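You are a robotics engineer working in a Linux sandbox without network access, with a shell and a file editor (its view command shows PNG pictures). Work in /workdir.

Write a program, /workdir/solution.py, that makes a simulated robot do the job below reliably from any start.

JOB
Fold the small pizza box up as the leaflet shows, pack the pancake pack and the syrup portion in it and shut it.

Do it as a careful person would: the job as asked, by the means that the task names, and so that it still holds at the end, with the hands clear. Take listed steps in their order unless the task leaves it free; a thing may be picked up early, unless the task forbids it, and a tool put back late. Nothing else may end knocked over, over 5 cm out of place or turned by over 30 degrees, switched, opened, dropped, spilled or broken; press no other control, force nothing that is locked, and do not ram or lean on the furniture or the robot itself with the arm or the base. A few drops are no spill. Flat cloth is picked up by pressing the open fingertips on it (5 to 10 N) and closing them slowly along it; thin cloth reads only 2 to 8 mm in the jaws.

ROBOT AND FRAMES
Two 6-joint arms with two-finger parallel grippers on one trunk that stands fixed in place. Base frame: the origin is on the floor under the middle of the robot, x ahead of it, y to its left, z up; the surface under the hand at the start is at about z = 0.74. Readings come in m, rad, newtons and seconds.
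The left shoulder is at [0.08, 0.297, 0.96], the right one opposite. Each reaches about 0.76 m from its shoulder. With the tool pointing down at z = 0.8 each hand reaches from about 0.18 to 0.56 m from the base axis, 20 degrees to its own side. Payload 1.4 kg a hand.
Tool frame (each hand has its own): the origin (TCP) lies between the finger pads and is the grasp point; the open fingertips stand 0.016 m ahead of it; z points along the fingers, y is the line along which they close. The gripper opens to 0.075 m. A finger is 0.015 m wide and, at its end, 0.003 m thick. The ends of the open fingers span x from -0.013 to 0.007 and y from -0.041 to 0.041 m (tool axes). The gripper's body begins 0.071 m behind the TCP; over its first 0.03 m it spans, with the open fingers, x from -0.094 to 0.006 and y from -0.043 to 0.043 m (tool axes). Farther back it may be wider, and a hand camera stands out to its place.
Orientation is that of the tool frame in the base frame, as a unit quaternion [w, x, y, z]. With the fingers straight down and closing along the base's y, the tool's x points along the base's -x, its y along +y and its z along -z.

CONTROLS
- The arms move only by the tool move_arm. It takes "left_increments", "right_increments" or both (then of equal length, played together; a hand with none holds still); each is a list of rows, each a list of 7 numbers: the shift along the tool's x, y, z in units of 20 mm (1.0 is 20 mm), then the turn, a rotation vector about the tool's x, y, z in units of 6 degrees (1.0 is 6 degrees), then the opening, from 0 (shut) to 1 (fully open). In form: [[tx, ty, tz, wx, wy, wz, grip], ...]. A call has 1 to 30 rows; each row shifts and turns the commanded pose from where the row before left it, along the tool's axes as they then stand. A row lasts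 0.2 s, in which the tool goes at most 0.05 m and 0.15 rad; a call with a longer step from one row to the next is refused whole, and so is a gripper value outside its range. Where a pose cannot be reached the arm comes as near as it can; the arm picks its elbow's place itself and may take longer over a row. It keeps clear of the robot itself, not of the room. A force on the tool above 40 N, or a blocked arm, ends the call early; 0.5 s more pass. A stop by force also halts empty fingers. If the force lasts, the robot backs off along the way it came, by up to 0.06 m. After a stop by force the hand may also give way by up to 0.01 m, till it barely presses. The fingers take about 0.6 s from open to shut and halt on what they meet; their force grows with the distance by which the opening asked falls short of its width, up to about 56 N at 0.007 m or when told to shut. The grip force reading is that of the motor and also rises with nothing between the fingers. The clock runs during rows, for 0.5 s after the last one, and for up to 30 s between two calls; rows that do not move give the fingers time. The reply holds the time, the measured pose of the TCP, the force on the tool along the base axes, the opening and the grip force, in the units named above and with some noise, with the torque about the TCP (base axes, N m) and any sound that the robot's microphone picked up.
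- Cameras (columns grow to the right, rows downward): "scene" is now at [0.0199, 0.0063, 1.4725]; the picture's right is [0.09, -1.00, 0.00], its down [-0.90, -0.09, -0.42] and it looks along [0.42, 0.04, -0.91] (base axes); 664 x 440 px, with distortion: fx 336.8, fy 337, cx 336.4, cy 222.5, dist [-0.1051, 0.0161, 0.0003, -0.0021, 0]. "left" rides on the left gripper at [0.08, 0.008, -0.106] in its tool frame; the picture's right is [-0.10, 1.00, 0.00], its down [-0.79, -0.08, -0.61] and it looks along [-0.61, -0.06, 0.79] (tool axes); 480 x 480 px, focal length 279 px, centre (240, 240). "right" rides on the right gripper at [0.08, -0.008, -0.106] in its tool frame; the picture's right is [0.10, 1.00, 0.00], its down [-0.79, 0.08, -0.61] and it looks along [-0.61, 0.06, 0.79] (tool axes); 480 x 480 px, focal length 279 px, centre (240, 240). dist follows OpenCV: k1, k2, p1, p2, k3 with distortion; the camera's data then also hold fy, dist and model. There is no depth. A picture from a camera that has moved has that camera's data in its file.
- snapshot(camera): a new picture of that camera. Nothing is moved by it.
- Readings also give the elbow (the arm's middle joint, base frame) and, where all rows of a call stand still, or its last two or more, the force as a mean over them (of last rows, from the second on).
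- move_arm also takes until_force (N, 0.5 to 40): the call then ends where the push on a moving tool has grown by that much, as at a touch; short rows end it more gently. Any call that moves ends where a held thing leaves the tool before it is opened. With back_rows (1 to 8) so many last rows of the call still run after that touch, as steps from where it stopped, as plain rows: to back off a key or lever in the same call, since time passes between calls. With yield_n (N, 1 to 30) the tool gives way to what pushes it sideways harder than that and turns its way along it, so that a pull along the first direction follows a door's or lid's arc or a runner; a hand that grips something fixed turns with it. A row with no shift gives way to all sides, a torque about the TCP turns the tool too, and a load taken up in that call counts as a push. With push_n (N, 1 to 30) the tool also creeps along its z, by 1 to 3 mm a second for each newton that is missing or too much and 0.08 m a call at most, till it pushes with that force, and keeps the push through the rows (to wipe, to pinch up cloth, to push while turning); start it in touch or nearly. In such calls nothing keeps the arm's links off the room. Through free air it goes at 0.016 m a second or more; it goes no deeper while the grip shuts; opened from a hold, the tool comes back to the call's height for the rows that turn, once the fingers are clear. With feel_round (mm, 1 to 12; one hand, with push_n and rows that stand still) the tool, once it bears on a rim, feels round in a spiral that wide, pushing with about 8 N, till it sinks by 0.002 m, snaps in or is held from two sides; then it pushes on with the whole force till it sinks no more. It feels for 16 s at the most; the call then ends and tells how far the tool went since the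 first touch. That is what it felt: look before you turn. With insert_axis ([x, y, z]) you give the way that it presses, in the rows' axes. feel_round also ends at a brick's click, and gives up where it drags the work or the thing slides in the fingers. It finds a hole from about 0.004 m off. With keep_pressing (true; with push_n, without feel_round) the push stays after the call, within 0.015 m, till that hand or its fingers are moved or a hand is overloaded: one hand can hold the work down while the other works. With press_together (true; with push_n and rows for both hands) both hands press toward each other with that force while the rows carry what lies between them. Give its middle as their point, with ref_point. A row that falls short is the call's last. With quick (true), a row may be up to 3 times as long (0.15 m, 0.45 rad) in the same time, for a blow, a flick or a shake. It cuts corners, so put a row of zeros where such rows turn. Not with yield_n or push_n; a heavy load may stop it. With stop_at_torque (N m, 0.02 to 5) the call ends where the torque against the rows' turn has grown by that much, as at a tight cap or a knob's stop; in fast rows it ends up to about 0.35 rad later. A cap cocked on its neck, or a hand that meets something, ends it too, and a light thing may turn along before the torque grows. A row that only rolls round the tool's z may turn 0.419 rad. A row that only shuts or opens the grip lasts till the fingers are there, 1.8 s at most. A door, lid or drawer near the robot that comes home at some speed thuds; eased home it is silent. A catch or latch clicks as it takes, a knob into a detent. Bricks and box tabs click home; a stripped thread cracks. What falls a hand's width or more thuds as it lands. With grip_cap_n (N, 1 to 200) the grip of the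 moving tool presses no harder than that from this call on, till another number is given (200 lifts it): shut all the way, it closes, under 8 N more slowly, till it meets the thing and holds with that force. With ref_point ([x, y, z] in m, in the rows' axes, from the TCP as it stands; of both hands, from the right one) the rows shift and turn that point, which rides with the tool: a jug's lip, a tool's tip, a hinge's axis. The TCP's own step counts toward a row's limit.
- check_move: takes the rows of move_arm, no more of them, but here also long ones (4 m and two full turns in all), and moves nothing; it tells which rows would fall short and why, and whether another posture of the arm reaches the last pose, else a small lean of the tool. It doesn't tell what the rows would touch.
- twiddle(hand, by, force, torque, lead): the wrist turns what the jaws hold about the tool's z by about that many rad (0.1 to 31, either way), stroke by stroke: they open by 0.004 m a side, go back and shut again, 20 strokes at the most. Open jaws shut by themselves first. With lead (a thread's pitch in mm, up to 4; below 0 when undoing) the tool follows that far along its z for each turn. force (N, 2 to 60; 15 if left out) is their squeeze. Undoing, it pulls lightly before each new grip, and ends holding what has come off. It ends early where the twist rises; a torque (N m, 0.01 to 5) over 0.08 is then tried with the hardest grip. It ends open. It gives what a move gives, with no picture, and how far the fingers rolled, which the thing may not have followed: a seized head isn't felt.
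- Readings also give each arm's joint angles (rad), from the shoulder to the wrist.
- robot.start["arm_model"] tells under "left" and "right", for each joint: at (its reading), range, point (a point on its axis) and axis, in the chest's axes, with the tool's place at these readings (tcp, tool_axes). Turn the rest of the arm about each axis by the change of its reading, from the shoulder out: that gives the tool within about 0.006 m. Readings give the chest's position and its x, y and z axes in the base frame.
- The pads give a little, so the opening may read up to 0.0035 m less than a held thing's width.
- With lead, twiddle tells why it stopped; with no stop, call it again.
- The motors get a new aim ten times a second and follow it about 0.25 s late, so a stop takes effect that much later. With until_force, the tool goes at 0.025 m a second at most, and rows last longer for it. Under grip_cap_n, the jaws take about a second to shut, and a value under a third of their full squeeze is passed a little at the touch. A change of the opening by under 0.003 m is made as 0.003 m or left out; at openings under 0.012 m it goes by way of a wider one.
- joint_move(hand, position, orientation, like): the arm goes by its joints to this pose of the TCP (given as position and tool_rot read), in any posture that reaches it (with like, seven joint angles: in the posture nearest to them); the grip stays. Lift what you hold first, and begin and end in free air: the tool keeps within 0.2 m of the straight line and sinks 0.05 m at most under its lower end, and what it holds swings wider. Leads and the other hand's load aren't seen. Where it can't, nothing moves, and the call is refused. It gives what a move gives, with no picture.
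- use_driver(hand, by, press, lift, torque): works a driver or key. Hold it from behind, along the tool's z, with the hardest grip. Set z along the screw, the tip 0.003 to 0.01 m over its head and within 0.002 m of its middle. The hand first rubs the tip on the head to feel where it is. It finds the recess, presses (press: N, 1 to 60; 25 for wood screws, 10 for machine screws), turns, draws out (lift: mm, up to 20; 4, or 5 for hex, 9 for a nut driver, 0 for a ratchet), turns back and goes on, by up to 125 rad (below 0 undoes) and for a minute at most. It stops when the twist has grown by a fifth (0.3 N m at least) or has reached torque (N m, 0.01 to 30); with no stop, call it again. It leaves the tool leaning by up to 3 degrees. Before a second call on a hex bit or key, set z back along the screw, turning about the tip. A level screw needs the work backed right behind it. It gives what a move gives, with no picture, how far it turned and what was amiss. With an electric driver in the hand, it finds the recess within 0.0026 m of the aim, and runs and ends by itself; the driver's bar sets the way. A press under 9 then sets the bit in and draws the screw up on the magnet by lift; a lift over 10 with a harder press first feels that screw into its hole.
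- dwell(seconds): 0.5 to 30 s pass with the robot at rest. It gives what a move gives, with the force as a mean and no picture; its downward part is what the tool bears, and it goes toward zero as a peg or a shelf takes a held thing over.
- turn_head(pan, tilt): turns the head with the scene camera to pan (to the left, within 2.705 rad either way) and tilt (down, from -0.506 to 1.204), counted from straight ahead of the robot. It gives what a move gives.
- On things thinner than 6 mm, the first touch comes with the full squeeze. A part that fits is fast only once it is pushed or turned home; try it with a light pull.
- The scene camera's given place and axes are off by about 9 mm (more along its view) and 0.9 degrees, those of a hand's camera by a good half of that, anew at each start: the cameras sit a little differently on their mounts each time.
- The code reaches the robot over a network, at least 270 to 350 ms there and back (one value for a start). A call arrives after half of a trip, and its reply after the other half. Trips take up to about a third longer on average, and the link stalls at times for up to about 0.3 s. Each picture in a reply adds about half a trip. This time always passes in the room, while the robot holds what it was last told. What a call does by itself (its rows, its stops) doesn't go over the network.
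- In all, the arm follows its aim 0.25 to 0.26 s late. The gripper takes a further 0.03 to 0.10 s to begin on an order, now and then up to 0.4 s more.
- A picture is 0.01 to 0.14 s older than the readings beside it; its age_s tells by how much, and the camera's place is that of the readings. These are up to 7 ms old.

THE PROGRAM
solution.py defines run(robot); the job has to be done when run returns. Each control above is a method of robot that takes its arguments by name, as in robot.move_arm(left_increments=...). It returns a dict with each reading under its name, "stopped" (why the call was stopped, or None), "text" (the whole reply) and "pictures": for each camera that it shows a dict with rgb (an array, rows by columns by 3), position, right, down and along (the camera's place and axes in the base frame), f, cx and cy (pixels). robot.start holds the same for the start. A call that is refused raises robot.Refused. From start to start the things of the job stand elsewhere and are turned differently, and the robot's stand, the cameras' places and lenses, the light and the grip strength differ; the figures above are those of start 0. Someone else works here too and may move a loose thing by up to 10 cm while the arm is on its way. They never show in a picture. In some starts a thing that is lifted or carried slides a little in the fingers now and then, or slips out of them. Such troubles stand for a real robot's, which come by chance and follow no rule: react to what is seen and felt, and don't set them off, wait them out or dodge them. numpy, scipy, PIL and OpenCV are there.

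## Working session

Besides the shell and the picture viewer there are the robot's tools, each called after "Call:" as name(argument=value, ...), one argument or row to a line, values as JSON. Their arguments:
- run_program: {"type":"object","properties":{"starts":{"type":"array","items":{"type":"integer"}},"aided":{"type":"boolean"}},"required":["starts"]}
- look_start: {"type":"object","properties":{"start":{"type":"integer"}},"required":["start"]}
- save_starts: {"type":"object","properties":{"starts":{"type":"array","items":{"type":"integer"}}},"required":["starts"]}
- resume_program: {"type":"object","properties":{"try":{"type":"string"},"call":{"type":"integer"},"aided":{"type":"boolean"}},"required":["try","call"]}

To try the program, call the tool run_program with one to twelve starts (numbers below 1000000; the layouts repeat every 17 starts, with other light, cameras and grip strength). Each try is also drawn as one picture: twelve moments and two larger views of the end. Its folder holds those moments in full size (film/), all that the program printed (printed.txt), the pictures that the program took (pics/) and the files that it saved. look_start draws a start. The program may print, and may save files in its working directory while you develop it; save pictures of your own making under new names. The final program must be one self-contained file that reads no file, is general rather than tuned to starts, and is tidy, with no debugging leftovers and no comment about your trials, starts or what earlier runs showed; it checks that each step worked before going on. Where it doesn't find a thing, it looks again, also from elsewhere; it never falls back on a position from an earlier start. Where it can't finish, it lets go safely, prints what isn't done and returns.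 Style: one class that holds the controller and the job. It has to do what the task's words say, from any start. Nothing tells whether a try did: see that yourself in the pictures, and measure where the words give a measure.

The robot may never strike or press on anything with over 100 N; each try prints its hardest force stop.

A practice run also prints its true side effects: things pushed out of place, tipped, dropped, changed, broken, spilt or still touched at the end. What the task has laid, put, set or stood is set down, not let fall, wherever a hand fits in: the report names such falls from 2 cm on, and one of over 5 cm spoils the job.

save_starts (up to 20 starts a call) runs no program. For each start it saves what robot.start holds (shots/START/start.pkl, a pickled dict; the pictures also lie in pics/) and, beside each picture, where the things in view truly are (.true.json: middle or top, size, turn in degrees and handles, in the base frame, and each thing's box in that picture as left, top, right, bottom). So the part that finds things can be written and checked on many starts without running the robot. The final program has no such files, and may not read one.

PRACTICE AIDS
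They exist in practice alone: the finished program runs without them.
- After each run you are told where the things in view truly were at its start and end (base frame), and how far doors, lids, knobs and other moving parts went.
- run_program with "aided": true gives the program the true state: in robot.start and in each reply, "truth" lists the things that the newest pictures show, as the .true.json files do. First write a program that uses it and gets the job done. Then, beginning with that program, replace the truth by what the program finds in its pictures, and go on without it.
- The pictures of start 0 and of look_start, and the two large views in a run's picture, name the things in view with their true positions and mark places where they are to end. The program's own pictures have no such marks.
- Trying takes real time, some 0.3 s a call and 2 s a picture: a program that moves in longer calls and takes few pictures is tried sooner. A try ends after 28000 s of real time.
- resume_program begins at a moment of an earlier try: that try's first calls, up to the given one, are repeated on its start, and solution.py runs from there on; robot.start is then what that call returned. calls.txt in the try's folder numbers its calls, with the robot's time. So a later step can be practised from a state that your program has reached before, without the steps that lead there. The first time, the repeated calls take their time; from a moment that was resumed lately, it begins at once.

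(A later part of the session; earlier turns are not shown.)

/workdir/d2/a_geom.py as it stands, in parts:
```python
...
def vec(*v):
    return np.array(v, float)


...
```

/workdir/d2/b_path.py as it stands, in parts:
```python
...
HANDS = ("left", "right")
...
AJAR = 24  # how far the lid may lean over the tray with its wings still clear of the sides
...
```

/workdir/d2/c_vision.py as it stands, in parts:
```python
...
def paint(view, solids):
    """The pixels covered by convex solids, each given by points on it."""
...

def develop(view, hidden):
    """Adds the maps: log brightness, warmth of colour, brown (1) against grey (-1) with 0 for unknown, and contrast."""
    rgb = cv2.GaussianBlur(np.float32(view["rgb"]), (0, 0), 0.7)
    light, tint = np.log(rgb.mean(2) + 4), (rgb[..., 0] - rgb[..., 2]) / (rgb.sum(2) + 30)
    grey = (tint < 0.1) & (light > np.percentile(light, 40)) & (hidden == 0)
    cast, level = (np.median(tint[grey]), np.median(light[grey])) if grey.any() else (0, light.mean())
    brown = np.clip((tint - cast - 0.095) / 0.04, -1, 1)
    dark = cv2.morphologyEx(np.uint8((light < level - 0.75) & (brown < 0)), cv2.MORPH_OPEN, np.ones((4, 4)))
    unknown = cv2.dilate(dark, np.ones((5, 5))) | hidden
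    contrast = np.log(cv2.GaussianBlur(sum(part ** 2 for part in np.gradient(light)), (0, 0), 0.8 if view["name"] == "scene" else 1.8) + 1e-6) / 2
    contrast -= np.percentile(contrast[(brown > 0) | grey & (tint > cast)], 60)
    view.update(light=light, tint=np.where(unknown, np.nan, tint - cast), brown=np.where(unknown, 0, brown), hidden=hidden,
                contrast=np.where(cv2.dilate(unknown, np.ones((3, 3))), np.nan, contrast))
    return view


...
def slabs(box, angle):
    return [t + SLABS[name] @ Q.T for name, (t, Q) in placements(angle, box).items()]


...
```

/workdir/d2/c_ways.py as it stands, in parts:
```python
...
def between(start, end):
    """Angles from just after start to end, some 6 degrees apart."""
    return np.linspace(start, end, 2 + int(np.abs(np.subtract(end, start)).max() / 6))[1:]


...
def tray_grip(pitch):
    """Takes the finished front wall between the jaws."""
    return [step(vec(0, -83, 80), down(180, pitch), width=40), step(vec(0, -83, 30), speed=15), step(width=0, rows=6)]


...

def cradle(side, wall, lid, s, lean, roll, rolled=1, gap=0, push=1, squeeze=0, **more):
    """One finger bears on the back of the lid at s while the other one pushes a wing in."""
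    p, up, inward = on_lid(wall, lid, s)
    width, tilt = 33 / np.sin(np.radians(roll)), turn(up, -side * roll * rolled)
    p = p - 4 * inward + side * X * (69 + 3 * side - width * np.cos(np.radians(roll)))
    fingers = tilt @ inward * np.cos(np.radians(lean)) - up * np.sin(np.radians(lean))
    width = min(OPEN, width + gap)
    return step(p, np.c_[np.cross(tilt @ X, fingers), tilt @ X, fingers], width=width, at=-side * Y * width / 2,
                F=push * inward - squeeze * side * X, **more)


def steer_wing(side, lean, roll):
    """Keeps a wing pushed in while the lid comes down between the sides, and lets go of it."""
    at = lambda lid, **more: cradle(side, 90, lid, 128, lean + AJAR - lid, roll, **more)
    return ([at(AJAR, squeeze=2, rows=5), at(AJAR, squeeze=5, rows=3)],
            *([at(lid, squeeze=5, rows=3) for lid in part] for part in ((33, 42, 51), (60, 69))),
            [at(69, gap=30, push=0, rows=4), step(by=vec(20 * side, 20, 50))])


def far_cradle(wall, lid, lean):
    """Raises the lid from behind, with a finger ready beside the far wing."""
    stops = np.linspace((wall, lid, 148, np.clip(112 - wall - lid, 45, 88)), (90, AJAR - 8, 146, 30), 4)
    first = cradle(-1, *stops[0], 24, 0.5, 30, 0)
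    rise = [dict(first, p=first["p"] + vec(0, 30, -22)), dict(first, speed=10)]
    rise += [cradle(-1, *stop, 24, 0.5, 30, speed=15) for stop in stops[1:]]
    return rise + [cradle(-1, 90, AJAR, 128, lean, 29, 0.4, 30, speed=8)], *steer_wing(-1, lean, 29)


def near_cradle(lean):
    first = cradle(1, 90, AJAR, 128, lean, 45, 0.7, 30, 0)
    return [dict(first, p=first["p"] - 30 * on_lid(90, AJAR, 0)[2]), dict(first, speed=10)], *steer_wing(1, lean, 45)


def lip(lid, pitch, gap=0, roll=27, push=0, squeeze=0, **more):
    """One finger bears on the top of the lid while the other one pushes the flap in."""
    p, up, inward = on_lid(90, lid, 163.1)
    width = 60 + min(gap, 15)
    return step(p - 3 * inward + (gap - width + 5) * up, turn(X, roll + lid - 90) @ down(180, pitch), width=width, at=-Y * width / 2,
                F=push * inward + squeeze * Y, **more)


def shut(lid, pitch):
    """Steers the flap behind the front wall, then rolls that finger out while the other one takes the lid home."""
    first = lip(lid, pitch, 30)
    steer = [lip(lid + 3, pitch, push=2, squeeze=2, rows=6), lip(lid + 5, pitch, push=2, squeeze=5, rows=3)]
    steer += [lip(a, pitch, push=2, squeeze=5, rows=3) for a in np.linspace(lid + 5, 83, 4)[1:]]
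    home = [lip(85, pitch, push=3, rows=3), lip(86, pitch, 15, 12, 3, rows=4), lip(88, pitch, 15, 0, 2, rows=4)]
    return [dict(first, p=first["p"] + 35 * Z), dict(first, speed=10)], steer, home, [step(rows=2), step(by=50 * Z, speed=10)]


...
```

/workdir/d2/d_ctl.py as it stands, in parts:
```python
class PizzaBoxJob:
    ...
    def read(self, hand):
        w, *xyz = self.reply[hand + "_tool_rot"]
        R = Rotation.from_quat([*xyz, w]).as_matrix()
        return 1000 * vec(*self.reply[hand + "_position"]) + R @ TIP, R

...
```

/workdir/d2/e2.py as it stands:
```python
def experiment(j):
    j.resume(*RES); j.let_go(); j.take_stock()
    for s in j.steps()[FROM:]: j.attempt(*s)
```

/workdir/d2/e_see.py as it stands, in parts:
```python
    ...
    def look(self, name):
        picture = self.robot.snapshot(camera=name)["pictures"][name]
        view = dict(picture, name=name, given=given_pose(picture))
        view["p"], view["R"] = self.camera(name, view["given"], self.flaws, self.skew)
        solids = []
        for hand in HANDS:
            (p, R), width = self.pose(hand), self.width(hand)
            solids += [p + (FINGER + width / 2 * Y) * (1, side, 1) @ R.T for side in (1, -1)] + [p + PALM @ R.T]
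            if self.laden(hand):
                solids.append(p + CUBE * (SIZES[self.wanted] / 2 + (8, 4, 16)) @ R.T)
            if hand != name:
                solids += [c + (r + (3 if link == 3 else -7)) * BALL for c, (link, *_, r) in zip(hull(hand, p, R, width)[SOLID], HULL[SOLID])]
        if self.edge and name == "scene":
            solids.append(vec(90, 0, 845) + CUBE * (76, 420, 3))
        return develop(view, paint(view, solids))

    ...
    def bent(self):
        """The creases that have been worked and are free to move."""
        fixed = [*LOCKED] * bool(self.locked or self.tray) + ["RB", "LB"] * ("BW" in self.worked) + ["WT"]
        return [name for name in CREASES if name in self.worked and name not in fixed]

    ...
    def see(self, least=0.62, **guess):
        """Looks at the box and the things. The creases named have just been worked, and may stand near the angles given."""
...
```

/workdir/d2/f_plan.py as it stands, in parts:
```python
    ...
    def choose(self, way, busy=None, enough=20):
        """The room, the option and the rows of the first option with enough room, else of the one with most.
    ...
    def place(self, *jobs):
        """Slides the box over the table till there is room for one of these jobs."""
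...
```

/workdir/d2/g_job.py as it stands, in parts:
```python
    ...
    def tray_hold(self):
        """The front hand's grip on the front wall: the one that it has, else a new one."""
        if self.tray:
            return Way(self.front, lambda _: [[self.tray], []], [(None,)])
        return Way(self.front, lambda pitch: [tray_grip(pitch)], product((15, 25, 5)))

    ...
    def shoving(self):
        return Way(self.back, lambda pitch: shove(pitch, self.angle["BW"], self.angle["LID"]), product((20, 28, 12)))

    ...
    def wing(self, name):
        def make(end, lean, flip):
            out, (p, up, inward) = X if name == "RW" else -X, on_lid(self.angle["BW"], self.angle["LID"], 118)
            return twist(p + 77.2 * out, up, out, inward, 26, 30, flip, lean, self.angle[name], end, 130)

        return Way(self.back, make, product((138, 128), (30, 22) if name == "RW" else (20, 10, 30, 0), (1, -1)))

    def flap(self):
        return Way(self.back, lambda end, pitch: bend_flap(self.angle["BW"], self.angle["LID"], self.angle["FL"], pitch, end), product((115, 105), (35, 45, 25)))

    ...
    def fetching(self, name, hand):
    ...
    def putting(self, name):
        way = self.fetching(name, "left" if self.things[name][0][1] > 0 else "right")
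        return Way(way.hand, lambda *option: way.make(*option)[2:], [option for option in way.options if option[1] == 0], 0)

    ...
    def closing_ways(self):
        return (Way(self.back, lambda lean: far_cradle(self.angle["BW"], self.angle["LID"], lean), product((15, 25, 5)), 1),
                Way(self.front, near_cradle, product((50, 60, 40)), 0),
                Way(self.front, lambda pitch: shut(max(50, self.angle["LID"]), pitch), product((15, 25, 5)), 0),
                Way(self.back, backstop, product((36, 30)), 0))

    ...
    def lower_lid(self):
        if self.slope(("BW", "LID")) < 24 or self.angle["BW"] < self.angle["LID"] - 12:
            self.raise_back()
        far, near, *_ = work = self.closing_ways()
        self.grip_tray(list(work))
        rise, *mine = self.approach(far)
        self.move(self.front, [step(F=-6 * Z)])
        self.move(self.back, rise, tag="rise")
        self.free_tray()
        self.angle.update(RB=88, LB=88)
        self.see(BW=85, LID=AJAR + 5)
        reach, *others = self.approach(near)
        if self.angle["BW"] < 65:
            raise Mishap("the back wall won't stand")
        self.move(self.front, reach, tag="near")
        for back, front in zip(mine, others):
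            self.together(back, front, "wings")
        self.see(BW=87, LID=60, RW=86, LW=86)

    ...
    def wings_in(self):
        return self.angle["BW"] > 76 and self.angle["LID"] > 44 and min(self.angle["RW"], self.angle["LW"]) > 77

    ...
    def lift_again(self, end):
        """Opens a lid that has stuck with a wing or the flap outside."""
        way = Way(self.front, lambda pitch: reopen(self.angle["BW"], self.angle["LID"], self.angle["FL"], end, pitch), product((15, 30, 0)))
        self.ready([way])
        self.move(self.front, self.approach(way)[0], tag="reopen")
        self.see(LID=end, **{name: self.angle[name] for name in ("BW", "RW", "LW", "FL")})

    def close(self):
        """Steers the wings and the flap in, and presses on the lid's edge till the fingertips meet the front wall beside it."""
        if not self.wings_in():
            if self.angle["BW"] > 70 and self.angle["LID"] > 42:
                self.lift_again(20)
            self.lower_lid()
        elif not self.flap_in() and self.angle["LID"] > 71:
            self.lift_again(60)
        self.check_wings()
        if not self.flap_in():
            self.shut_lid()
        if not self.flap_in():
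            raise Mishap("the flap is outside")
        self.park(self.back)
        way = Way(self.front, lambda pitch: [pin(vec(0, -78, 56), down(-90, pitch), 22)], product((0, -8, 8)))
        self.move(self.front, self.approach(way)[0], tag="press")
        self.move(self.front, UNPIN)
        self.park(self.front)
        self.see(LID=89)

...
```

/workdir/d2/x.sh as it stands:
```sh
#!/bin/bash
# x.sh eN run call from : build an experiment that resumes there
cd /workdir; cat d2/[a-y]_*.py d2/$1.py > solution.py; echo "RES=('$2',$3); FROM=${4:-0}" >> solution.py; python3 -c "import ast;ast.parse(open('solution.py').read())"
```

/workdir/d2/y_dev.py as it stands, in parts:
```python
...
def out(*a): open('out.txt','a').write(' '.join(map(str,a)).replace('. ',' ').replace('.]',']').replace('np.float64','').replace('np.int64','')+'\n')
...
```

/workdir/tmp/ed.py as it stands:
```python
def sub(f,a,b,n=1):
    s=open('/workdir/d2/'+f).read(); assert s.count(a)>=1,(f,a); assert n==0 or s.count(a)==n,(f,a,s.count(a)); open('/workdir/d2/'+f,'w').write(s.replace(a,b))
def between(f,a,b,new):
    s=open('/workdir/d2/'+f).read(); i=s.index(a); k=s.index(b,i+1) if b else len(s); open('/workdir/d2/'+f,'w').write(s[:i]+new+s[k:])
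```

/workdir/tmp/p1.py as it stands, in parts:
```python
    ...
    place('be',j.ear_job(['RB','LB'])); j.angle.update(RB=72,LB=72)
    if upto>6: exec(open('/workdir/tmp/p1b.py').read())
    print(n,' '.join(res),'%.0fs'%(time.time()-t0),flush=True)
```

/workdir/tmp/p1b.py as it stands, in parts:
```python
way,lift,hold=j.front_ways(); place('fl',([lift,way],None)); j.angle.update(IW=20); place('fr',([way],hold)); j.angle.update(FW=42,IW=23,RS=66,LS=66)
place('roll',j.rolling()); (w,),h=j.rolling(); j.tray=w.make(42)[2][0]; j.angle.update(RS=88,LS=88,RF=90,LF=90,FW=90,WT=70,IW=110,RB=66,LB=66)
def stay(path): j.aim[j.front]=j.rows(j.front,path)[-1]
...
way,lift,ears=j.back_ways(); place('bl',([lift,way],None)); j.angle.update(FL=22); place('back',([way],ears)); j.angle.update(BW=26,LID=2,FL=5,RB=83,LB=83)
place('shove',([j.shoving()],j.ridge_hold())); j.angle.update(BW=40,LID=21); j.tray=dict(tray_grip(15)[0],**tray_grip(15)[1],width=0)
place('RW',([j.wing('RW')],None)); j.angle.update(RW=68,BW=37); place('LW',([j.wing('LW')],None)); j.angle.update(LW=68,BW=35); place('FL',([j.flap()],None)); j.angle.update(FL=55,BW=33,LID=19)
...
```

```bash
cd /workdir; f(){ sed -E 's/RS[0-9]+ LS[0-9]+ RF[0-9]+ LF[0-9]+ //; s/FW[0-9]+ WT[0-9]+ IW[0-9]+ //' | cut -c1-200; }; grep -vE "^travel" runs/117_start5/out.txt | f | head -34; OMP_NUM_THREADS=1 python3 tmp/ov.py 115_start6:47 117_start5:436
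```

```text
   see[416] box[413 57] y166 RB88 LB86 BW30 LID24 RW70 LW64 FL52 sh0.99 
  # == shutting the lid 416
   see[419] box[413 57] y166 RB88 LB86 BW30 LID24 RW70 LW64 FL52 sh0.93 ERR RB-5
take[420] l[0 -82 30] e[0 1 0] F[0 0 0] w9/27 | box[413 58] y166 RB88 LB86 BW30 LID24 RW70 LW64 FL52  
  # choose 4
   see[424] box[413 58] y166 RB88 LB86 BW30 LID24 RW70 LW64 FL52 sh0.96 ERR RB-5
rise[426] r[-46 31 172] e[-3 0 4] F[3 2 0] w75/1 | box[413 58] y166 RB88 LB89 BW77 LID42 RW70 LW64 FL52  
   see[430] box[413 58] y166 RB88 LB89 BW76 LID42 RW70 LW64 FL52 sh0.94 
near[435] l[71 23 162] e[0 3 -1] F[1 -1 0] w75/0 | box[413 58] y166 RB89 LB89 BW77 LID41 RW70 LW64 FL52  
wings[436] r[-37 25 166] e[-1 2 2] F[2 -1 0] w68/2 l[56 13 159] e[1 -10 -6] F[-4 -1 -2] w47/1 | box[412 68] y168 RB89 LB89 BW81 LID42 RW117 LW64 FL52  
wings[437] r[-36 -21 136] e[0 -1 12] F[0 -3 -3] w68/1 l[47 -26 128] e[-8 -5 5] F[-2 1 -1] w47/1 | box[411 95] y-178 RB89 LB89 BW85 LID47 RW129 LW62 FL53  
wings[438] r[-40 -44 120] e[-4 -7 34] F[4 -2 -6] w68/0 r[-6 2 3] l[30 -31 118] e[-25 7 32] F[-2 -1 -4] w47/3 r[2 7 1] | box[413 107] y-166 RB90 LB89 BW86 LID48 RW140 LW58 FL53  
  # MISHAP the lid has caught
  # route -17 18
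   see[443] box[387 150] y-148 RB88 LB87 BW70 LID38 RW77 LW55 FL53 sh0.87 ERR  MOVED97
take[447] l[0 -84 29] e[0 -1 -1] F[-1 0 -1] w9/33 | box[387 151] y-148 RB88 LB87 BW42 LID26 RW77 LW55 FL53  
  # place -515 -> 20 cost 3 [ 1 -1 -5]
slide[448] l[2 -81 29] e[2 2 -1] F[0 1 -3] w9/33 | box[406 125] y172 RB88 LB87 BW41 LID26 RW77 LW55 FL53  
  # choose 2
rise[457] r[-44 30 170] e[0 -1 2] F[2 2 -1] w75/0 | box[406 125] y172 RB88 LB89 BW77 LID43 RW77 LW55 FL52  
   see[461] box[406 125] y172 RB88 LB89 BW77 LID43 RW77 LW55 FL52 sh0.97 
near[466] l[71 21 162] e[0 1 -1] F[1 -1 0] w75/0 | box[405 126] y172 RB89 LB89 BW77 LID42 RW77 LW55 FL52  
wings[467] r[-16 22 170] e[20 -1 6] F[2 0 -1] w68/0 r[0 -4 2] l[38 19 171] e[-18 -4 6] F[1 -1 1] w47/0 r[0 4 2] | box[435 141] y-180 RB89 LB89 BW79 LID43 RW88 LW55 FL52  
  # MISHAP the lid has caught
  tight {'r reach': -11}
  # route 7 17
  tight {'r reach': -11}
   see[474] box[438 142] y-179 RB88 LB89 BW74 LID39 RW77 LW55 FL52 sh0.93 ERR  MOVED36
take[478] l[0 -82 31] e[0 1 1] F[-1 0 -1] w9/28 | box[438 143] y-179 RB88 LB87 BW41 LID25 RW77 LW55 FL52  
  # place -245 -> 20 cost 1 [-1  0 -2]
slide[479] l[1 -84 30] e[1 -1 0] F[1 1 -5] w9/28 | box[422 145] y167 RB88 LB87 BW41 LID25 RW77 LW55 FL52  
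  # choose 1
rise[487] r[-44 32 170] e[0 1 1] F[1 1 0] w75/0 | box[421 145] y167 RB88 LB89 BW77 LID42 RW77 LW55 FL52  
   see[491] box[421 145] y167 RB88 LB89 BW77 LID42 RW77 LW55 FL52 sh0.98 
115_start6:47 q0.11 {} misfit ['0.00', '0.87'] true ['0.00', '0.87'] share true 0.97
117_start5:436 q0.98 {} misfit ['0.00', '0.00', '0.01'] true ['0.00', '0.00', '0.01'] share true 0.99
```

View /workdir/tmp/a.png

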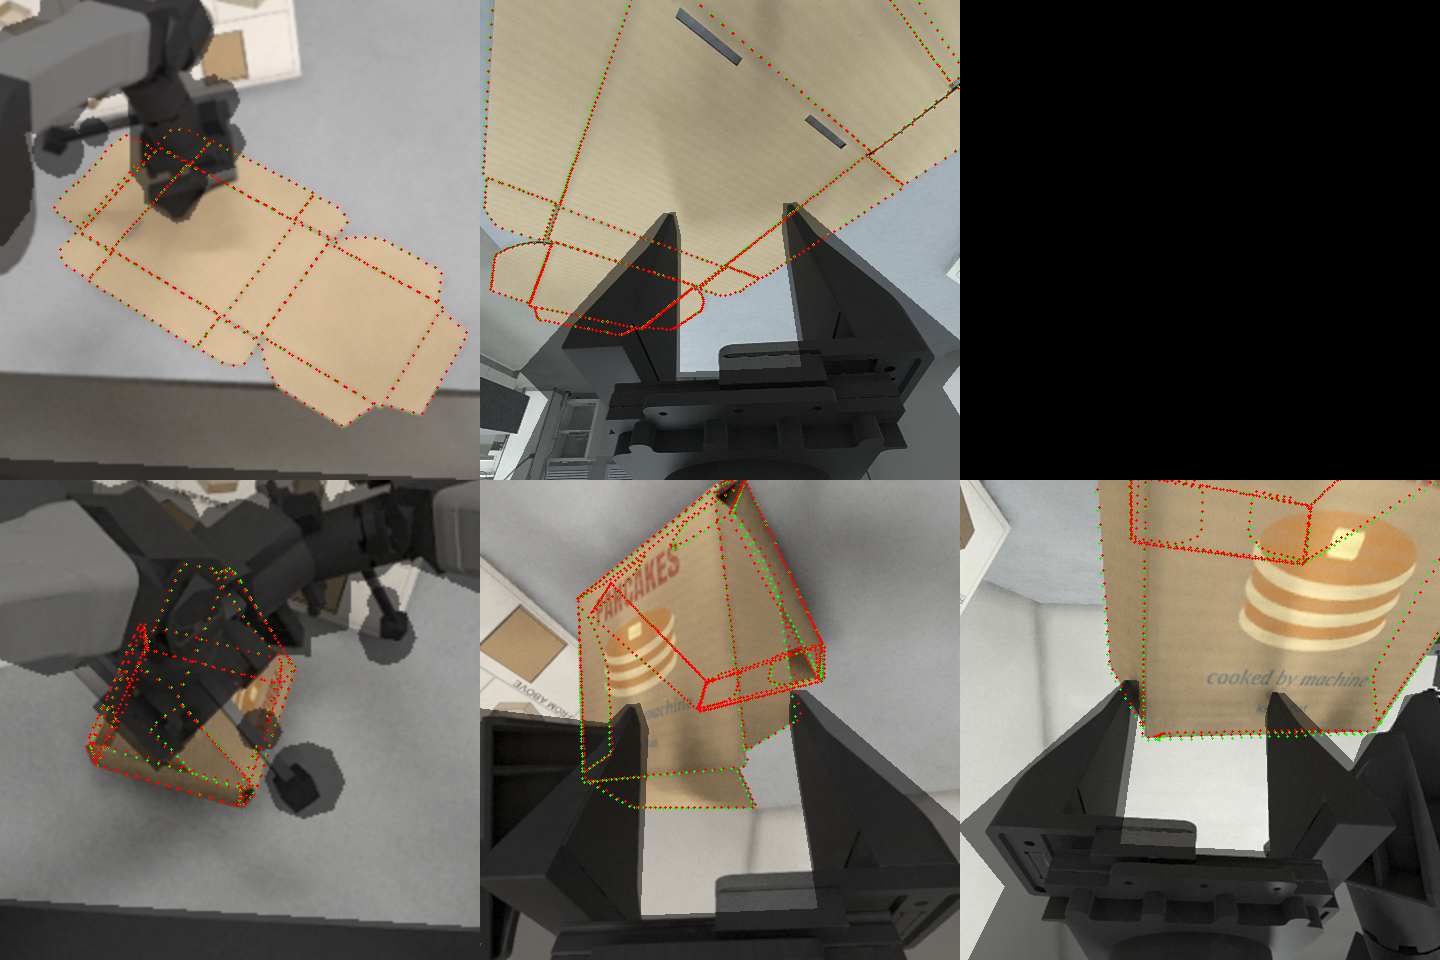

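```bash
cd /workdir; cat > tmp/e1.py <<'EOF'
exec(open('tmp/ed.py').read())
sub('c_vision.py','def develop(view, hidden):','def develop(view, hidden, card):')
sub('c_vision.py','''    grey = (tint < 0.1) & (light > np.percentile(light, 40)) & (hidden == 0)
''','''    around = (hidden | card) == 0
    grey = around & (tint < 0.1) & (light > np.percentile(light[around] if around.any() else light, 40))
''')
sub('e_see.py','return develop(view, paint(view, solids))','return develop(view, paint(view, solids), paint(view, slabs(self.box, self.angle) if self.edge else []))')
sub('c_ways.py','def cradle(side, wall, lid, s, lean, roll, rolled=1, gap=0, push=1, squeeze=0, **more):','def cradle(side, wall, lid, s, lean, roll, rolled=1, gap=0, push=1, squeeze=0, out=0, **more):')
sub('c_ways.py','(69 + 3 * side - width','(69 + 3 * side + out - width')
between('c_ways.py','    first = cradle(-1, *stops[0]','def near_cradle','''    first = cradle(-1, *stops[0], 24, 0.2, 30, 0)
    rise = [dict(first, p=first["p"] + vec(0, 30, -22)), dict(first, speed=10)]
    rise += [cradle(-1, *stop, 24, 0.2, 30, speed=15) for stop in stops[1:]]
    return rise + [cradle(-1, 90, AJAR, 128, lean, 29, rolled, 30, out=26, speed=10) for rolled in (0.2, 0.9)], *steer_wing(-1, lean, 29)


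''')
EOF
python3 tmp/e1.py; d2/x.sh e2 116_start5 414 12;  OMP_NUM_THREADS=1 python3 tmp/ov.py 115_start6:47 117_start5:436; sed -i 's/j.tray=w.make(42)\[2\]\[0\]/j.tray=w.make(5)[2][0]/; s/place(.seat.,(\[j.seating()\],None))/place("seat",([j.seating()],j.tray_hold()))/' tmp/p1b.py; python3 - <<'EOF'
s=open('/workdir/tmp/p1b.py').read()
i=s.index("place('shove'")
s=s[:i]+'''j.tray=dict(tray_grip(15)[0],**tray_grip(15)[1],width=0); j.angle.update(BW=21); H=j.tray_hold()
place('shove',([j.shoving()],H)); j.angle.update(BW=40,LID=0)
place('RW',([j.wing('RW')],H)); j.angle.update(RW=68,BW=37); place('LW',([j.wing('LW')],H)); j.angle.update(LW=68,BW=35); place('FL',([j.flap()],H)); j.angle.update(FL=55,BW=31,LID=0)
place('pack',([j.putting(o) for o in j.things]+list(j.closing_ways()),None)); T=j.tray; j.tray=None
for name in list(j.things):
    j.wanted=name; res.append('%s%s'%(name[:3],[round(j.choose(j.fetching(name,h))[0]) for h in HANDS])); del j.things[name]
j.tray=T; place('close',(list(j.closing_ways()),H))
'''
open('/workdir/tmp/p1b.py','w').write(s)
EOF
(OMP_NUM_THREADS=1 bash tmp/pp.sh 30 > tmp/pp.out 2>&1 &)
```

```text
115_start6:47 q0.98 {} misfit ['0.00', '0.00'] true ['0.00', '0.00'] share true 0.98
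117_start5:436 q0.98 {} misfit ['0.00', '0.00', '0.01'] true ['0.00', '0.00', '0.01'] share true 0.99
```

Call:
resume_program(
  try="116_start5",
  call=414,
  aided=true,
)

```text
start 5: the program ran to its end; ended at 1436 s after 147 calls; force stops 0; side effects: none; picture: runs/118_start5/film.png
truly, at the start (base frame, m): small pizza box middle [0.366, 0.021, 0.741], turned 175.0 degrees; pancake pack middle [0.358, 0.383, 0.751], turned 145.0 degrees; small pizza box inside top [0.366, 0.019, 0.743], turned 175.0 degrees; syrup portion middle [0.565, -0.322, 0.749], turned 81.0 degrees; small pizza box right front ear middle [0.27, 0.142, 0.741], turned to -0.0 degrees (shut 90.0, open 0.0); small pizza box back wall middle [0.356, -0.091, 0.741], turned to -0.0 degrees (shut 90.0, open 0.0); small pizza box front wall middle [0.376, 0.133, 0.741], turned to -0.0 degrees (shut 90.0, open 0.0); small pizza box right back ear middle [0.25, -0.081, 0.741], turned to 0.0 degrees (shut 90.0, open 0.0); small pizza box wall top middle [0.379, 0.161, 0.741], turned to -0.0 degrees (shut 90.0, open 0.0); small pizza box inner wall middle [0.381, 0.19, 0.741], turned to -0.0 degrees (shut 90.0, open 0.0); small pizza box lid middle [0.347, -0.198, 0.741], turned to 0.0 degrees (shut 90.0, open 0.0); small pizza box right lid wing middle [0.25, -0.192, 0.741], turned to 0.0 degrees (shut 90.0, open 0.0); small pizza box right side middle [0.26, 0.03, 0.741], turned to -0.0 degrees (shut 90.0, open 0.0); small pizza box left back ear middle [0.463, -0.1, 0.741], turned to 0.0 degrees (shut 90.0, open 0.0); small pizza box left lid wing middle [0.443, -0.209, 0.741], turned to 0.0 degrees (shut 90.0, open 0.0); small pizza box left front ear middle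 [0.483, 0.124, 0.741], turned to -0.0 degrees (shut 90.0, open 0.0)
truly, at the end (base frame, m): small pizza box middle [0.404, 0.062, 0.741], turned 165.0 degrees; small pizza box wall top middle [0.426, 0.142, 0.793], turned to 79.4 degrees (shut 90.0, open 0.0); small pizza box front wall middle [0.427, 0.145, 0.767], turned to 89.5 degrees (shut 90.0, open 0.0); small pizza box inner wall middle [0.425, 0.139, 0.769], turned to 99.6 degrees (shut 90.0, open 0.0); small pizza box right side middle [0.325, 0.083, 0.767], turned to 88.7 degrees (shut 90.0, open 0.0); small pizza box lid middle [0.377, -0.038, 0.862], turned to 49.4 degrees (shut 90.0, open 0.0); small pizza box right lid wing middle [0.3, 0.002, 0.861], turned to 68.2 degrees (shut 90.0, open 0.0); small pizza box lid flap middle [0.386, -0.007, 0.953], turned to 45.3 degrees (shut 90.0, open 0.0)
truly, parts that move: small pizza box right front ear turns from 90 (shut) to 0 (open) degrees: -0 at the start, -0 to 89.6 on the way, 89.6 at the end; small pizza box back wall turns from 90 (shut) to 0 (open) degrees: -0 at the start, -0 to 90.5 on the way, 54.9 at the end; small pizza box front wall turns from 90 (shut) to 0 (open) degrees: -0 at the start, -0 to 90.5 on the way, 89.5 at the end; small pizza box right back ear turns from 90 (shut) to 0 (open) degrees: 0 at the start, 0 to 90 on the way, 86.6 at the end; small pizza box wall top turns from 90 (shut) to 0 (open) degrees: -0 at the start, -0 to 85.3 on the way, 79.4 at the end; small pizza box inner wall turns from 90 (shut) to 0 (open) degrees: -0 at the start, -0 to 100 on the way, 99.6 at the end; small pizza box lid turns from 90 (shut) to 0 (open) degrees: 0 at the start, 0 to 85.9 on the way, 49.4 at the end; small pizza box right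 lid wing turns from 90 (shut) to 0 (open) degrees: 0 at the start, 0 to 122.7 on the way, 68.2 at the end
shutting the lid: the flap is outside
shutting the lid: the back wall won't stand
shutting the lid: the back wall won't stand
shutting the lid: the back wall won't stand
shutting the lid: the back wall won't stand
```

```bash
cd /workdir; cat > tmp/f.sh <<'EOF'
#!/bin/bash
# compact log of the late steps
grep -vE "^travel" runs/$1/out.txt | sed -E 's/RS(8[7-9]|9[0-2]) LS(8[7-9]|9[0-2]) RF(8[7-9]|9[0-2]) LF(8[7-9]|9[0-2]) //; s/FW(89|90|91) WT[0-9]+ IW(9[0-9]|10[0-9]) //; s/RB(8[4-9]|90) LB(8[4-9]|90) //' | cut -c1-${2:-190}
EOF
chmod +x tmp/f.sh; tmp/f.sh 118_start5 | head -40; sed -E 's/.*(seat)/\1/' tmp/pp.out
```

```text
   see[416] box[413 57] y166 BW30 LID24 RW70 LW64 FL52 sh0.98 
  # == shutting the lid 416
   see[419] box[413 57] y166 BW30 LID24 RW70 LW64 FL52 sh0.94 ERR RB-5
take[420] l[0 -81 29] e[0 2 -1] F[0 0 -1] w9/28 | box[413 58] y166 BW30 LID24 RW70 LW64 FL52  
  # choose 4
   see[424] box[413 58] y166 BW30 LID24 RW70 LW64 FL52 sh0.95 ERR RB-5
rise[426] r[-65 24 166] e[1 1 1] F[-5 -2 0] w75/0 | box[413 58] y166 BW76 LID42 RW70 LW64 FL52  
   see[430] box[413 58] y166 BW76 LID42 RW70 LW64 FL52 sh0.94 
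near[435] l[71 23 163] e[0 3 -1] F[1 0 0] w75/0 | box[413 58] y166 BW77 LID41 RW70 LW64 FL52  
wings[436] r[-37 25 162] e[-1 2 -2] F[3 -1 1] w68/2 l[55 16 161] e[0 -7 -4] F[-6 0 -1] w47/1 | box[410 62] y164 BW79 LID42 RW119 LW93 FL52  
wings[437] r[-36 -21 128] e[0 -1 5] F[6 1 -2] w68/1 l[53 -29 121] e[-2 -8 -2] F[-2 0 1] w47/1 | box[408 63] y165 BW88 LID56 RW122 LW96 FL52  
wings[438] r[-33 -38 94] e[3 -1 7] F[4 -1 -1] w68/1 l[55 -42 86] e[0 -5 0] F[-2 0 0] w47/1 | box[404 62] y166 BW90 LID70 RW123 LW96 FL52  
wings[439] r[-58 -16 132] e[2 2 -4] F[-1 0 1] w75/0 l[86 -21 125] e[0 0 -2] F[0 0 1] w75/0 | box[403 61] y165 BW90 LID71 RW89 LW87 FL52  
   see[442] box[403 61] y165 BW90 LID71 RW89 LW87 FL52 sh0.94 
stop[447] r[0 98 29] e[0 3 1] F[0 -1 -1] w75/0 | box[403 61] y165 BW90 LID71 RW89 LW87 FL52  
lip[452] l[-1 -65 96] e[-1 0 2] F[0 0 1] w75/0 | box[403 61] y165 BW90 LID71 RW89 LW87 FL52  
shut[453] r[-2 91 32] e[-2 -2 4] F[0 -4 -1] w75/0 l[-1 -50 75] e[-1 -2 17] F[-2 6 -9] w60/2 | box[403 61] y165 BW90 LID75 RW89 LW87 FL86  
shut[454] r[-1 95 30] e[-1 2 2] F[0 0 -1] w75/0 l[-2 -59 63] e[-2 -1 3] F[-1 1 -2] w75/0 | box[403 60] y165 BW90 LID86 RW88 LW87 FL39  
shut[455] r[2 136 85] e[2 3 -3] F[-1 0 0] w75/0 l[2 -60 107] e[2 -1 -3] F[2 0 0] w75/0 | box[403 60] y165 BW90 LID86 RW88 LW87 FL39  
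   see[458] box[403 60] y165 BW90 LID86 RW88 LW87 FL39 sh1.00 
  # MISHAP the flap is outside
   see[461] box[403 60] y165 BW90 LID86 RW88 LW87 FL39 sh0.99 ERR RW-11
   see[464] box[403 60] y165 BW90 LID86 RW88 LW87 FL39 sh0.95 ERR RW-11
reopen[466] l[0 -50 213] e[0 1 -1] F[-2 -1 0] | box[403 59] y165 BW49 LID48 RW70 LW87 FL40  
   see[468] box[403 59] y165 BW49 LID48 RW70 LW64 FL40 sh0.90 ERR RS+5
   see[471] box[403 59] y165 BW49 LID48 RW70 LW64 FL40 sh0.91 ERR RS+5
take[472] l[0 -83 28] e[0 0 -2] F[1 0 0] w9/28 | box[403 60] y165 BW49 LID47 RW70 LW64 FL40  
  # choose 4
   see[476] box[403 60] y165 BW49 LID47 RW70 LW64 FL40 sh0.95 ERR RS+5
rise[478] r[-65 24 166] e[1 1 2] F[-5 -2 0] w75/0 | box[403 60] y165 BW60 LID60 RW70 LW64 FL41  
   see[482] box[403 60] y165 BW60 LID60 RW70 LW64 FL41 sh0.99 ERR RS+5
   see[486] box[403 60] y165 BW61 LID59 RW70 LW64 FL41 sh0.99 ERR RS+5
  # MISHAP the back wall won't stand
   see[491] box[403 60] y165 BW56 LID49 RW70 LW64 FL43 sh0.95 ERR RS+5 LW-7
   see[494] box[403 60] y165 BW51 LID49 RW70 LW64 FL43 sh0.92 ERR RS+5 LW-6
take[495] l[-1 -83 29] e[-1 0 -1] F[0 0 0] w9/31 | box[403 61] y165 BW51 LID49 RW70 LW64 FL43  
  # choose 4
   see[499] box[404 61] y165 BW51 LID49 RW70 LW64 FL43 sh0.97 ERR RS+5
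rise[501] r[-64 23 167] e[2 0 2] F[-3 -1 0] w75/0 | box[404 61] y165 BW60 LID60 RW70 LW64 FL43  
   see[505] box[404 61] y165 BW60 LID60 RW69 LW64 FL43 sh0.99 ERR RS+5
seat(417,-34,147):5 bl(437,140,171):21 back:21 shove:30 RW(497,190,171):25 LW:68 FL(497,165,171):34 pack(437,115,163):24 pan[54, -939] syr[-113, 24] close:24 41s
seat(354,-51,158):26 bl(394,-51,174):39 back:40 shove:43 RW:22 LW(394,-26,158):38 FL:23 pack(414,-1,150):24 pan[31, -614] syr[-523, 48] close:24 46s
seat(387,-75,175):27 bl:43 back:27 shove:40 RW:29 LW(387,-25,159):30 FL:22 pack(407,24,151):24 pan[37, -595] syr[-445, 21] close:24 52s
seat(414,-36,133):6 bl(454,113,173):25 back:25 shove:27 RW(514,138,165):25 LW:69 FL:18 pack(474,63,157):24 pan[31, -928] syr[-124, 41] close:24 41s
seat(391,-81,190):5 bl:21 back:22 shove(391,-31,182):38 RW:28 LW(391,18,166):36 FL:27 pack(391,43,158):24 pan[68, -661] syr[-94, 47] close:24 46s
seat(381,-51,165):32 bl(401,-26,173):41 back:41 shove:39 RW(401,-26,181):30 LW(401,-1,165):36 FL:38 pack(401,23,157):24 pan[36, -293] syr[-485, 32] close:24 42s
seat(431,-71,137):16 bl(431,103,169):28 back:42 shove:40 RW(511,153,169):25 LW:53 FL:19 pack(451,103,161):24 pan[59, -549] syr[-195, 35] close:24 35s
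seat(359,-44,157):25 bl(359,30,181):20 back:42 shove:30 RW(359,30,189):31 LW(359,55,173):35 FL:31 pack(379,55,165):20 pan[65, -723] syr[-335, 81] close:20 46s
seat(352,-50,159):23 bl(412,24,167):23 back:24 shove:29 RW(412,0,183):22 LW(412,49,167):33 FL:30 pack(392,49,159):24 pan[64, -445] syr[-327, 27] close:24 53s
seat(399,-66,136):26 bl(379,133,176):30 back:30 shove:34 RW(379,33,192):24 LW(379,83,176):30 FL:23 pack:18 pan[43, -650] syr[-123, 52] close:18 41s
seat(339,19,157):20 bl(379,44,173):26 back:26 shove:25 RW(379,-5,181):29 LW(379,19,165):44 FL:21 pack(399,69,165):24 pan[60, -424] syr[-118, 24] close:24 43s
seat:16 bl(372,-15,180):23 back:23 shove:28 RW:29 LW(372,9,164):23 FL:20 pack(392,34,156):24 pan[53, -321] syr[-311, 49] close:24 27s
seat(395,18,138):2[rea2,61,] bl(375,218,186):22 back:22 shove:27 RW(495,218,170):31 LW:22 FL(475,218,178):39 pack(435,118,162):24 pan[52, -678] syr[-24, 27] close:24 40s
seat(343,3,157):20 bl(343,78,181):29 back:29 shove:34 RW(363,53,197):24 LW(343,53,173):23 FL:25 pack(383,53,165):24 pan[67, -576] syr[-216, 44] close:24 39s
seat(408,-87,167):20 bl:25 back(408,-37,175):39 shove:38 RW:29 LW(428,-12,159):23 FL:34 pack(428,-12,151):24 pan[20, -704] syr[-438, 28] close:24 31s
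```

```bash
cd /workdir; cat > tmp/e1.py <<'EOF'
exec(open('tmp/ed.py').read())
sub('c_ways.py','((33, 42, 51), (60, 69))','((33, 42, 51), (58, 63))')
sub('c_ways.py','[at(69, gap=30, push=0, rows=4)','[at(63, gap=30, push=0, rows=4)')
sub('c_ways.py','(gap - width + 5) * up','(gap - width + 2) * up')
between('c_ways.py','    steer = [lip(lid + 3','    home = [lip(85','''    steer = [lip(lid + 1, pitch, push=2, squeeze=2, rows=6), lip(lid + 2, pitch, push=2, squeeze=5, rows=4)]
    steer += [lip(a, pitch, push=2, squeeze=5, rows=3) for a in np.linspace(lid + 2, 83, 5)[1:]]
''')
sub('e_see.py','''* ("BW" in self.worked) + ["WT"]''','''* ("BW" in self.worked) + ["RW", "LW"] * self.wings_in() + ["WT"]''')
sub('g_job.py','self.see(BW=87, LID=60, RW=86, LW=86)','self.see(BW=87, LID=60, RW=86, LW=86)')
sub('g_job.py','self.angle["LID"] > 71:','self.angle["LID"] > 70:')
sub('g_job.py','''self.see(LID=end, **{name: self.angle[name] for name in ("BW", "RW", "LW", "FL")})''','''self.see(LID=end, **{name: self.angle[name] for name in ["BW", "FL"] + ["RW", "LW"] * (end < 50)})''')
EOF
python3 tmp/e1.py; d2/x.sh e2 118_start5 455 12; grep -n "def resume" -A4 d2/y_dev.py | head -3;  sed -i 's/j.resume(\*RES); j.let_go()/j.resume(*RES); j.angle.update(PRE); j.let_go()/' d2/e2.py; sed -i 's/FROM=${4:-0}"/FROM=${4:-0}; PRE=dict($5)"/' d2/x.sh; d2/x.sh e2 118_start5 458 12; tail -4 solution.py; awk '/== locking/,/== folding the first wing/' runs/115_start9/out.txt | grep -v ^travel | cut -c1-170 | head -50
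```

```text
85:    def resume(s,run,n):
86-        import glob
87-        l=[l for l in pickle.load(open(glob.glob('/workdir/runs/%s*/log.pkl'%run)[0],'rb')) if l['n']<=n][-1]
def experiment(j):
    j.resume(*RES); j.angle.update(PRE); j.let_go(); j.take_stock()
    for s in j.steps()[FROM:]: j.attempt(*s)
RES=('118_start5',458); FROM=12; PRE=dict()
  # == locking the front wall 191
  # place -102 -> 20 cost 3 [-1  2  5]
drag[196] r[93 10 28] e[-1 0 -1] F[-1 1 0] w2/51 | box[460 39] y137 RS65 LS73 RF68 LF68 RB66 LB66  
slide[197] r[94 8 28] e[-1 -2 -1] F[0 1 -3] w2/50 | box[439 90] y177 RS64 LS72 RF68 LF68 RB66 LB66  
   see[201] box[440 90] y177 RS65 LS72 RF68 LF68 RB66 LB66 sh0.99 
plant[206] l[1 -158 1] e[1 -1 0] F[-2 5 -21] w65/11 | box[440 93] y177 RS65 LS72 RF68 LF68 RB66 LB66  
roll[208] l[0 -161 44] e[0 -1 -1] F[0 0 1] w75/0 | box[438 83] y178 RS65 LS72 RF68 LF68 RB66 LB65 IW17  
   see[210] box[438 83] y178 RS65 LS72 RF68 LF68 RB66 LB65 IW17 sh1.00 
hold[216] r[-1 75 -1] e[-1 3 -4] F[0 0 -18] | box[438 83] y178 RS65 LS73 RF68 LF68 RB66 LB60 IW17  
   see[220] box[438 83] y178 RS65 LS73 RF68 LF68 RB66 LB60 IW17 sh0.97 ERR LB+5
take[221] l[-2 -165 28] e[-2 -7 -5] F[1 2 -1] w7/8 | box[438 83] y178 RS65 LS73 RF68 LF68 RB66 LB60 WT9 IW37  
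rise[222] l[-2 -71 90] e[-2 -2 2] F[1 2 1] w2/51 | box[438 84] y178 t1 z0.743 RS64 LS66 RF88 LF88 RB66 LB60 FW86 WT5 IW26  
   see[227] box[438 84] y178 RS64 LS66 RF68 LF68 RB66 LB60 FW42 IW20 sh0.99 
  # place -279 -> 20 cost 2 [ 0 -1 -3]
drag[232] r[95 9 30] e[0 -1 1] F[-1 -1 -1] w2/51 | box[438 84] y178 RS63 LS66 RF68 LF68 RB66 LB60 FW42 IW20  
slide[233] r[95 8 30] e[0 -2 0] F[-1 0 -3] w2/51 | box[439 63] y155 RS64 LS66 RF68 LF68 RB66 LB60 FW41 IW20  
   see[236] box[439 62] y154 RS64 LS66 RF68 LF68 RB66 LB60 FW41 IW20 sh0.99 
hold[240] r[-79 60 16] e[3 10 -17] F[0 0 -5] w2/51 r[3 -1 0] | box[440 67] y155 RS64 LS89 RF68 LF84 RB65 LB12 FW37 IW20  
   see[244] box[440 66] y155 RS64 LS89 RF68 LF84 RB65 LB12 FW37 IW20 sh0.98 ERR LB+47
push[245] l[81 -68 65] e[4 3 -3] F[0 3 0] w75/0 | box[439 66] y155 RS64 LS89 RF95 LF90 RB65 LB12 FW90 WT6 IW27  
over[246] l[79 -61 23] e[6 -6 -5] F[2 -4 -2] w70/0 | box[445 67] y153 RS89 LS89 RF90 LF90 RB65 LB8 FW88 WT89 IW55  
over[247] l[43 -81 29] e[4 3 -1] F[0 -1 -1] w40/0 | box[448 72] y152 t1 z0.742 RS89 LS89 RF89 LF89 RB65 LB8 FW87 WT85 IW52  
take[248] l[44 -84 25] e[5 -2 13] F[-7 3 -16] w14/51 | box[447 68] y152 RS89 LS90 RF90 LF90 RB65 LB9 FW90 WT75 IW94  
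   see[252] box[456 64] y155 t1 z0.743 RS88 LS89 RF90 LF90 RB65 LB27 FW90 WT72 IW108 sh0.91 ERR LB+28 MOVED17
  # place -235 -> 6 cost 3 [-1 -5 -2]
slide[254] l[44 -83 25] e[-11 -4 13] F[-2 2 -7] w9/22 | box[448 -65] y140 RS88 LS88 RF90 LF90 RB65 LB27 FW90 WT72 IW108  
   see[256] box[448 -65] y140 RS88 LS88 RF90 LF90 RB65 LB27 FW90 WT72 IW108 sh0.93 ERR LB+21
  # choose 5
   see[260] box[448 -65] y140 RS88 LS88 RF90 LF90 RB65 LB27 FW90 WT72 IW108 sh0.94 ERR LB+18
seat[261] r[-42 -83 52] e[-2 0 -3] F[1 3 -7] | box[448 -65] y140 RS88 LS88 RF90 LF90 RB65 LB27 FW90 WT72 IW108  
  tight {'r strain': -16}
seat[262] r[-40 -80 47] e[0 3 -8] F[0 -2 -25] | box[448 -65] y140 RS88 LS88 RF90 LF90 RB65 LB27 FW90 WT72 IW108  
nip[263] l[55 -80 20] e[-10 -5 8] F[-2 0 -2] w9/30 | box[448 -66] y140 RS90 LS90 RF90 LF90 RB65 LB27 FW90 WT93 IW88 [('heard', 'click, click')] 
   see[268] box[444 -63] y141 RS90 LS90 RF90 LF90 RB65 LB27 FW89 WT91 IW88 sh0.94 ERR LB+14
  # == raising the back wall 268
  # place -85 -> 20 cost 5 [3 6 2]
   see[272] box[444 -63] y141 RS90 LS90 RF90 LF90 RB65 LB27 FW89 WT91 IW88 sh0.98 ERR LB+9
drag[273] r[82 6 35] e[0 -4 2] F[1 0 0] w2/51 | box[445 -63] y142 RS89 LS90 RF90 LF90 RB65 LB27 FW89 WT91 IW88  
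slide[274] r[82 7 33] e[0 -3 1] F[-3 -5 -4] w2/51 | box[502 85] y157 RS89 LS90 RF90 LF90 RB65 LB27 FW89 WT91 IW88  
  tight {'r reach': -14}
   see[277] box[502 85] y158 RS89 LS90 RF90 LF90 RB65 LB27 FW89 WT91 IW88 sh0.99 ERR LB+9
  # route -8 26
  tight {'r reach': -19}
plant[281] r[4 317 3] e[4 4 2] F[-3 -8 -25] w63/13 | box[501 81] y158 RS89 LS90 RF90 LF90 RB65 LB27 FW89 WT91 IW88  
roll[283] r[-1 316 44] e[-1 -1 -2] F[1 0 2] w71/0 | box[508 88] y157 RS89 LS90 RF90 LF90 RB65 LB27 FW89 WT91 IW88 FL24  
   see[285] box[508 88] y157 RS89 LS90 RF90 LF90 RB65 LB27 FW89 WT91 IW88 FL24 sh1.00 
take[287] r[-8 309 26] e[-8 -4 4] F[0 0 -4] w2/51 | box[509 100] y159 RS89 LS90 RF90 LF90 RB65 LB27 FW89 WT91 IW88 FL55  
tuck[292] l[0 67 3] e[0 -6 0] F[2 0 -14] w68/0 | box[509 100] y159 RS89 LS90 RF90 LF90 RB141 LB27 FW89 WT91 IW88 FL56  
first[293] r[-1 169 213] e[-1 17 -24] F[-3 -4 14] w2/51 r[6 0 1] | box[498 86] y160 t4 z0.747 RS89 LS89 RF90 LF90 RB139 LB27 FW89 WT91 IW88 BW3 LID80 FL-9  
first[294] r[-1 278 152] e[-1 -5 4] F[2 0 -1] w2/51 | box[497 87] y160 RS89 LS89 RF90 LF90 RB139 LB27 FW89 WT91 IW88 LID51 FL-4  
```

Call:
resume_program(
  try="118_start5",
  call=458,
  aided=true,
)

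```text
start 5: the program ran to its end; ended at 1188 s after 3 calls; force stops 0; side effects: none; picture: runs/119_start5/film.png
truly, at the start (base frame, m): small pizza box middle [0.366, 0.021, 0.741], turned 175.0 degrees; pancake pack middle [0.358, 0.383, 0.751], turned 145.0 degrees; small pizza box inside top [0.366, 0.019, 0.743], turned 175.0 degrees; syrup portion middle [0.565, -0.322, 0.749], turned 81.0 degrees; small pizza box right front ear middle [0.27, 0.142, 0.741], turned to -0.0 degrees (shut 90.0, open 0.0); small pizza box back wall middle [0.356, -0.091, 0.741], turned to -0.0 degrees (shut 90.0, open 0.0); small pizza box front wall middle [0.376, 0.133, 0.741], turned to -0.0 degrees (shut 90.0, open 0.0); small pizza box right back ear middle [0.25, -0.081, 0.741], turned to 0.0 degrees (shut 90.0, open 0.0); small pizza box wall top middle [0.379, 0.161, 0.741], turned to -0.0 degrees (shut 90.0, open 0.0); small pizza box inner wall middle [0.381, 0.19, 0.741], turned to -0.0 degrees (shut 90.0, open 0.0); small pizza box lid middle [0.347, -0.198, 0.741], turned to 0.0 degrees (shut 90.0, open 0.0); small pizza box right lid wing middle [0.25, -0.192, 0.741], turned to 0.0 degrees (shut 90.0, open 0.0); small pizza box right side middle [0.26, 0.03, 0.741], turned to -0.0 degrees (shut 90.0, open 0.0); small pizza box left back ear middle [0.463, -0.1, 0.741], turned to 0.0 degrees (shut 90.0, open 0.0); small pizza box left lid wing middle [0.443, -0.209, 0.741], turned to 0.0 degrees (shut 90.0, open 0.0); small pizza box left front ear middle [0.483, 0.124, 0.741], turned to -0.0 degrees (shut 90.0, open 0.0)
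truly, at the end (base frame, m): 
truly, parts that move: small pizza box right front ear turns from 90 (shut) to 0 (open) degrees: -0 at the start, -0 to -0 on the way, -0 at the end; small pizza box back wall turns from 90 (shut) to 0 (open) degrees: -0 at the start, -0 to 90.5 on the way, 90.5 at the end; small pizza box front wall turns from 90 (shut) to 0 (open) degrees: -0 at the start, -0 to 90.5 on the way, 89.5 at the end; small pizza box right back ear turns from 90 (shut) to 0 (open) degrees: 0 at the start, 0 to 90 on the way, 90 at the end; small pizza box wall top turns from 90 (shut) to 0 (open) degrees: -0 at the start, -0 to 85.3 on the way, 83.5 at the end; small pizza box inner wall turns from 90 (shut) to 0 (open) degrees: -0 at the start, -0 to 95.6 on the way, 95.6 at the end; small pizza box lid turns from 90 (shut) to 0 (open) degrees: 0 at the start, 0 to 85.9 on the way, 85.9 at the end; small pizza box right lid wing turns from 90 (shut) to 0 (open) degrees: 0 at the start, 0 to 122.7 on the way, 88.3 at the end
```

```bash
cd /workdir; tmp/f.sh 119_start5 | head -40
```

```text
    j.resume(*RES); j.angle.update(PRE); j.let_go(); j.take_stock()
                                                     ~~~~~~~~~~~~^^
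  File "solution.py", line 1850, in take_stock
    self.see(0.62 if hand else 0.75, **{name: self.angle[name] for name in self.bent()})
                                                                           ~~~~~~~~~^^
  File "solution.py", line 1221, in bent
    fixed = [*LOCKED] * bool(self.locked or self.tray) + ["RB", "LB"] * ("BW" in self.worked) + ["RW", "LW"] * self.wings_in() + ["WT"]
                                                                                                ~~~~~~~~~~~~~^~~~~~~~~~~~~~~~~
TypeError: can't multiply sequence by non-int of type 'numpy.bool'

END robot 1185 s, real 4 s, cpu 2 s, calls 460
```

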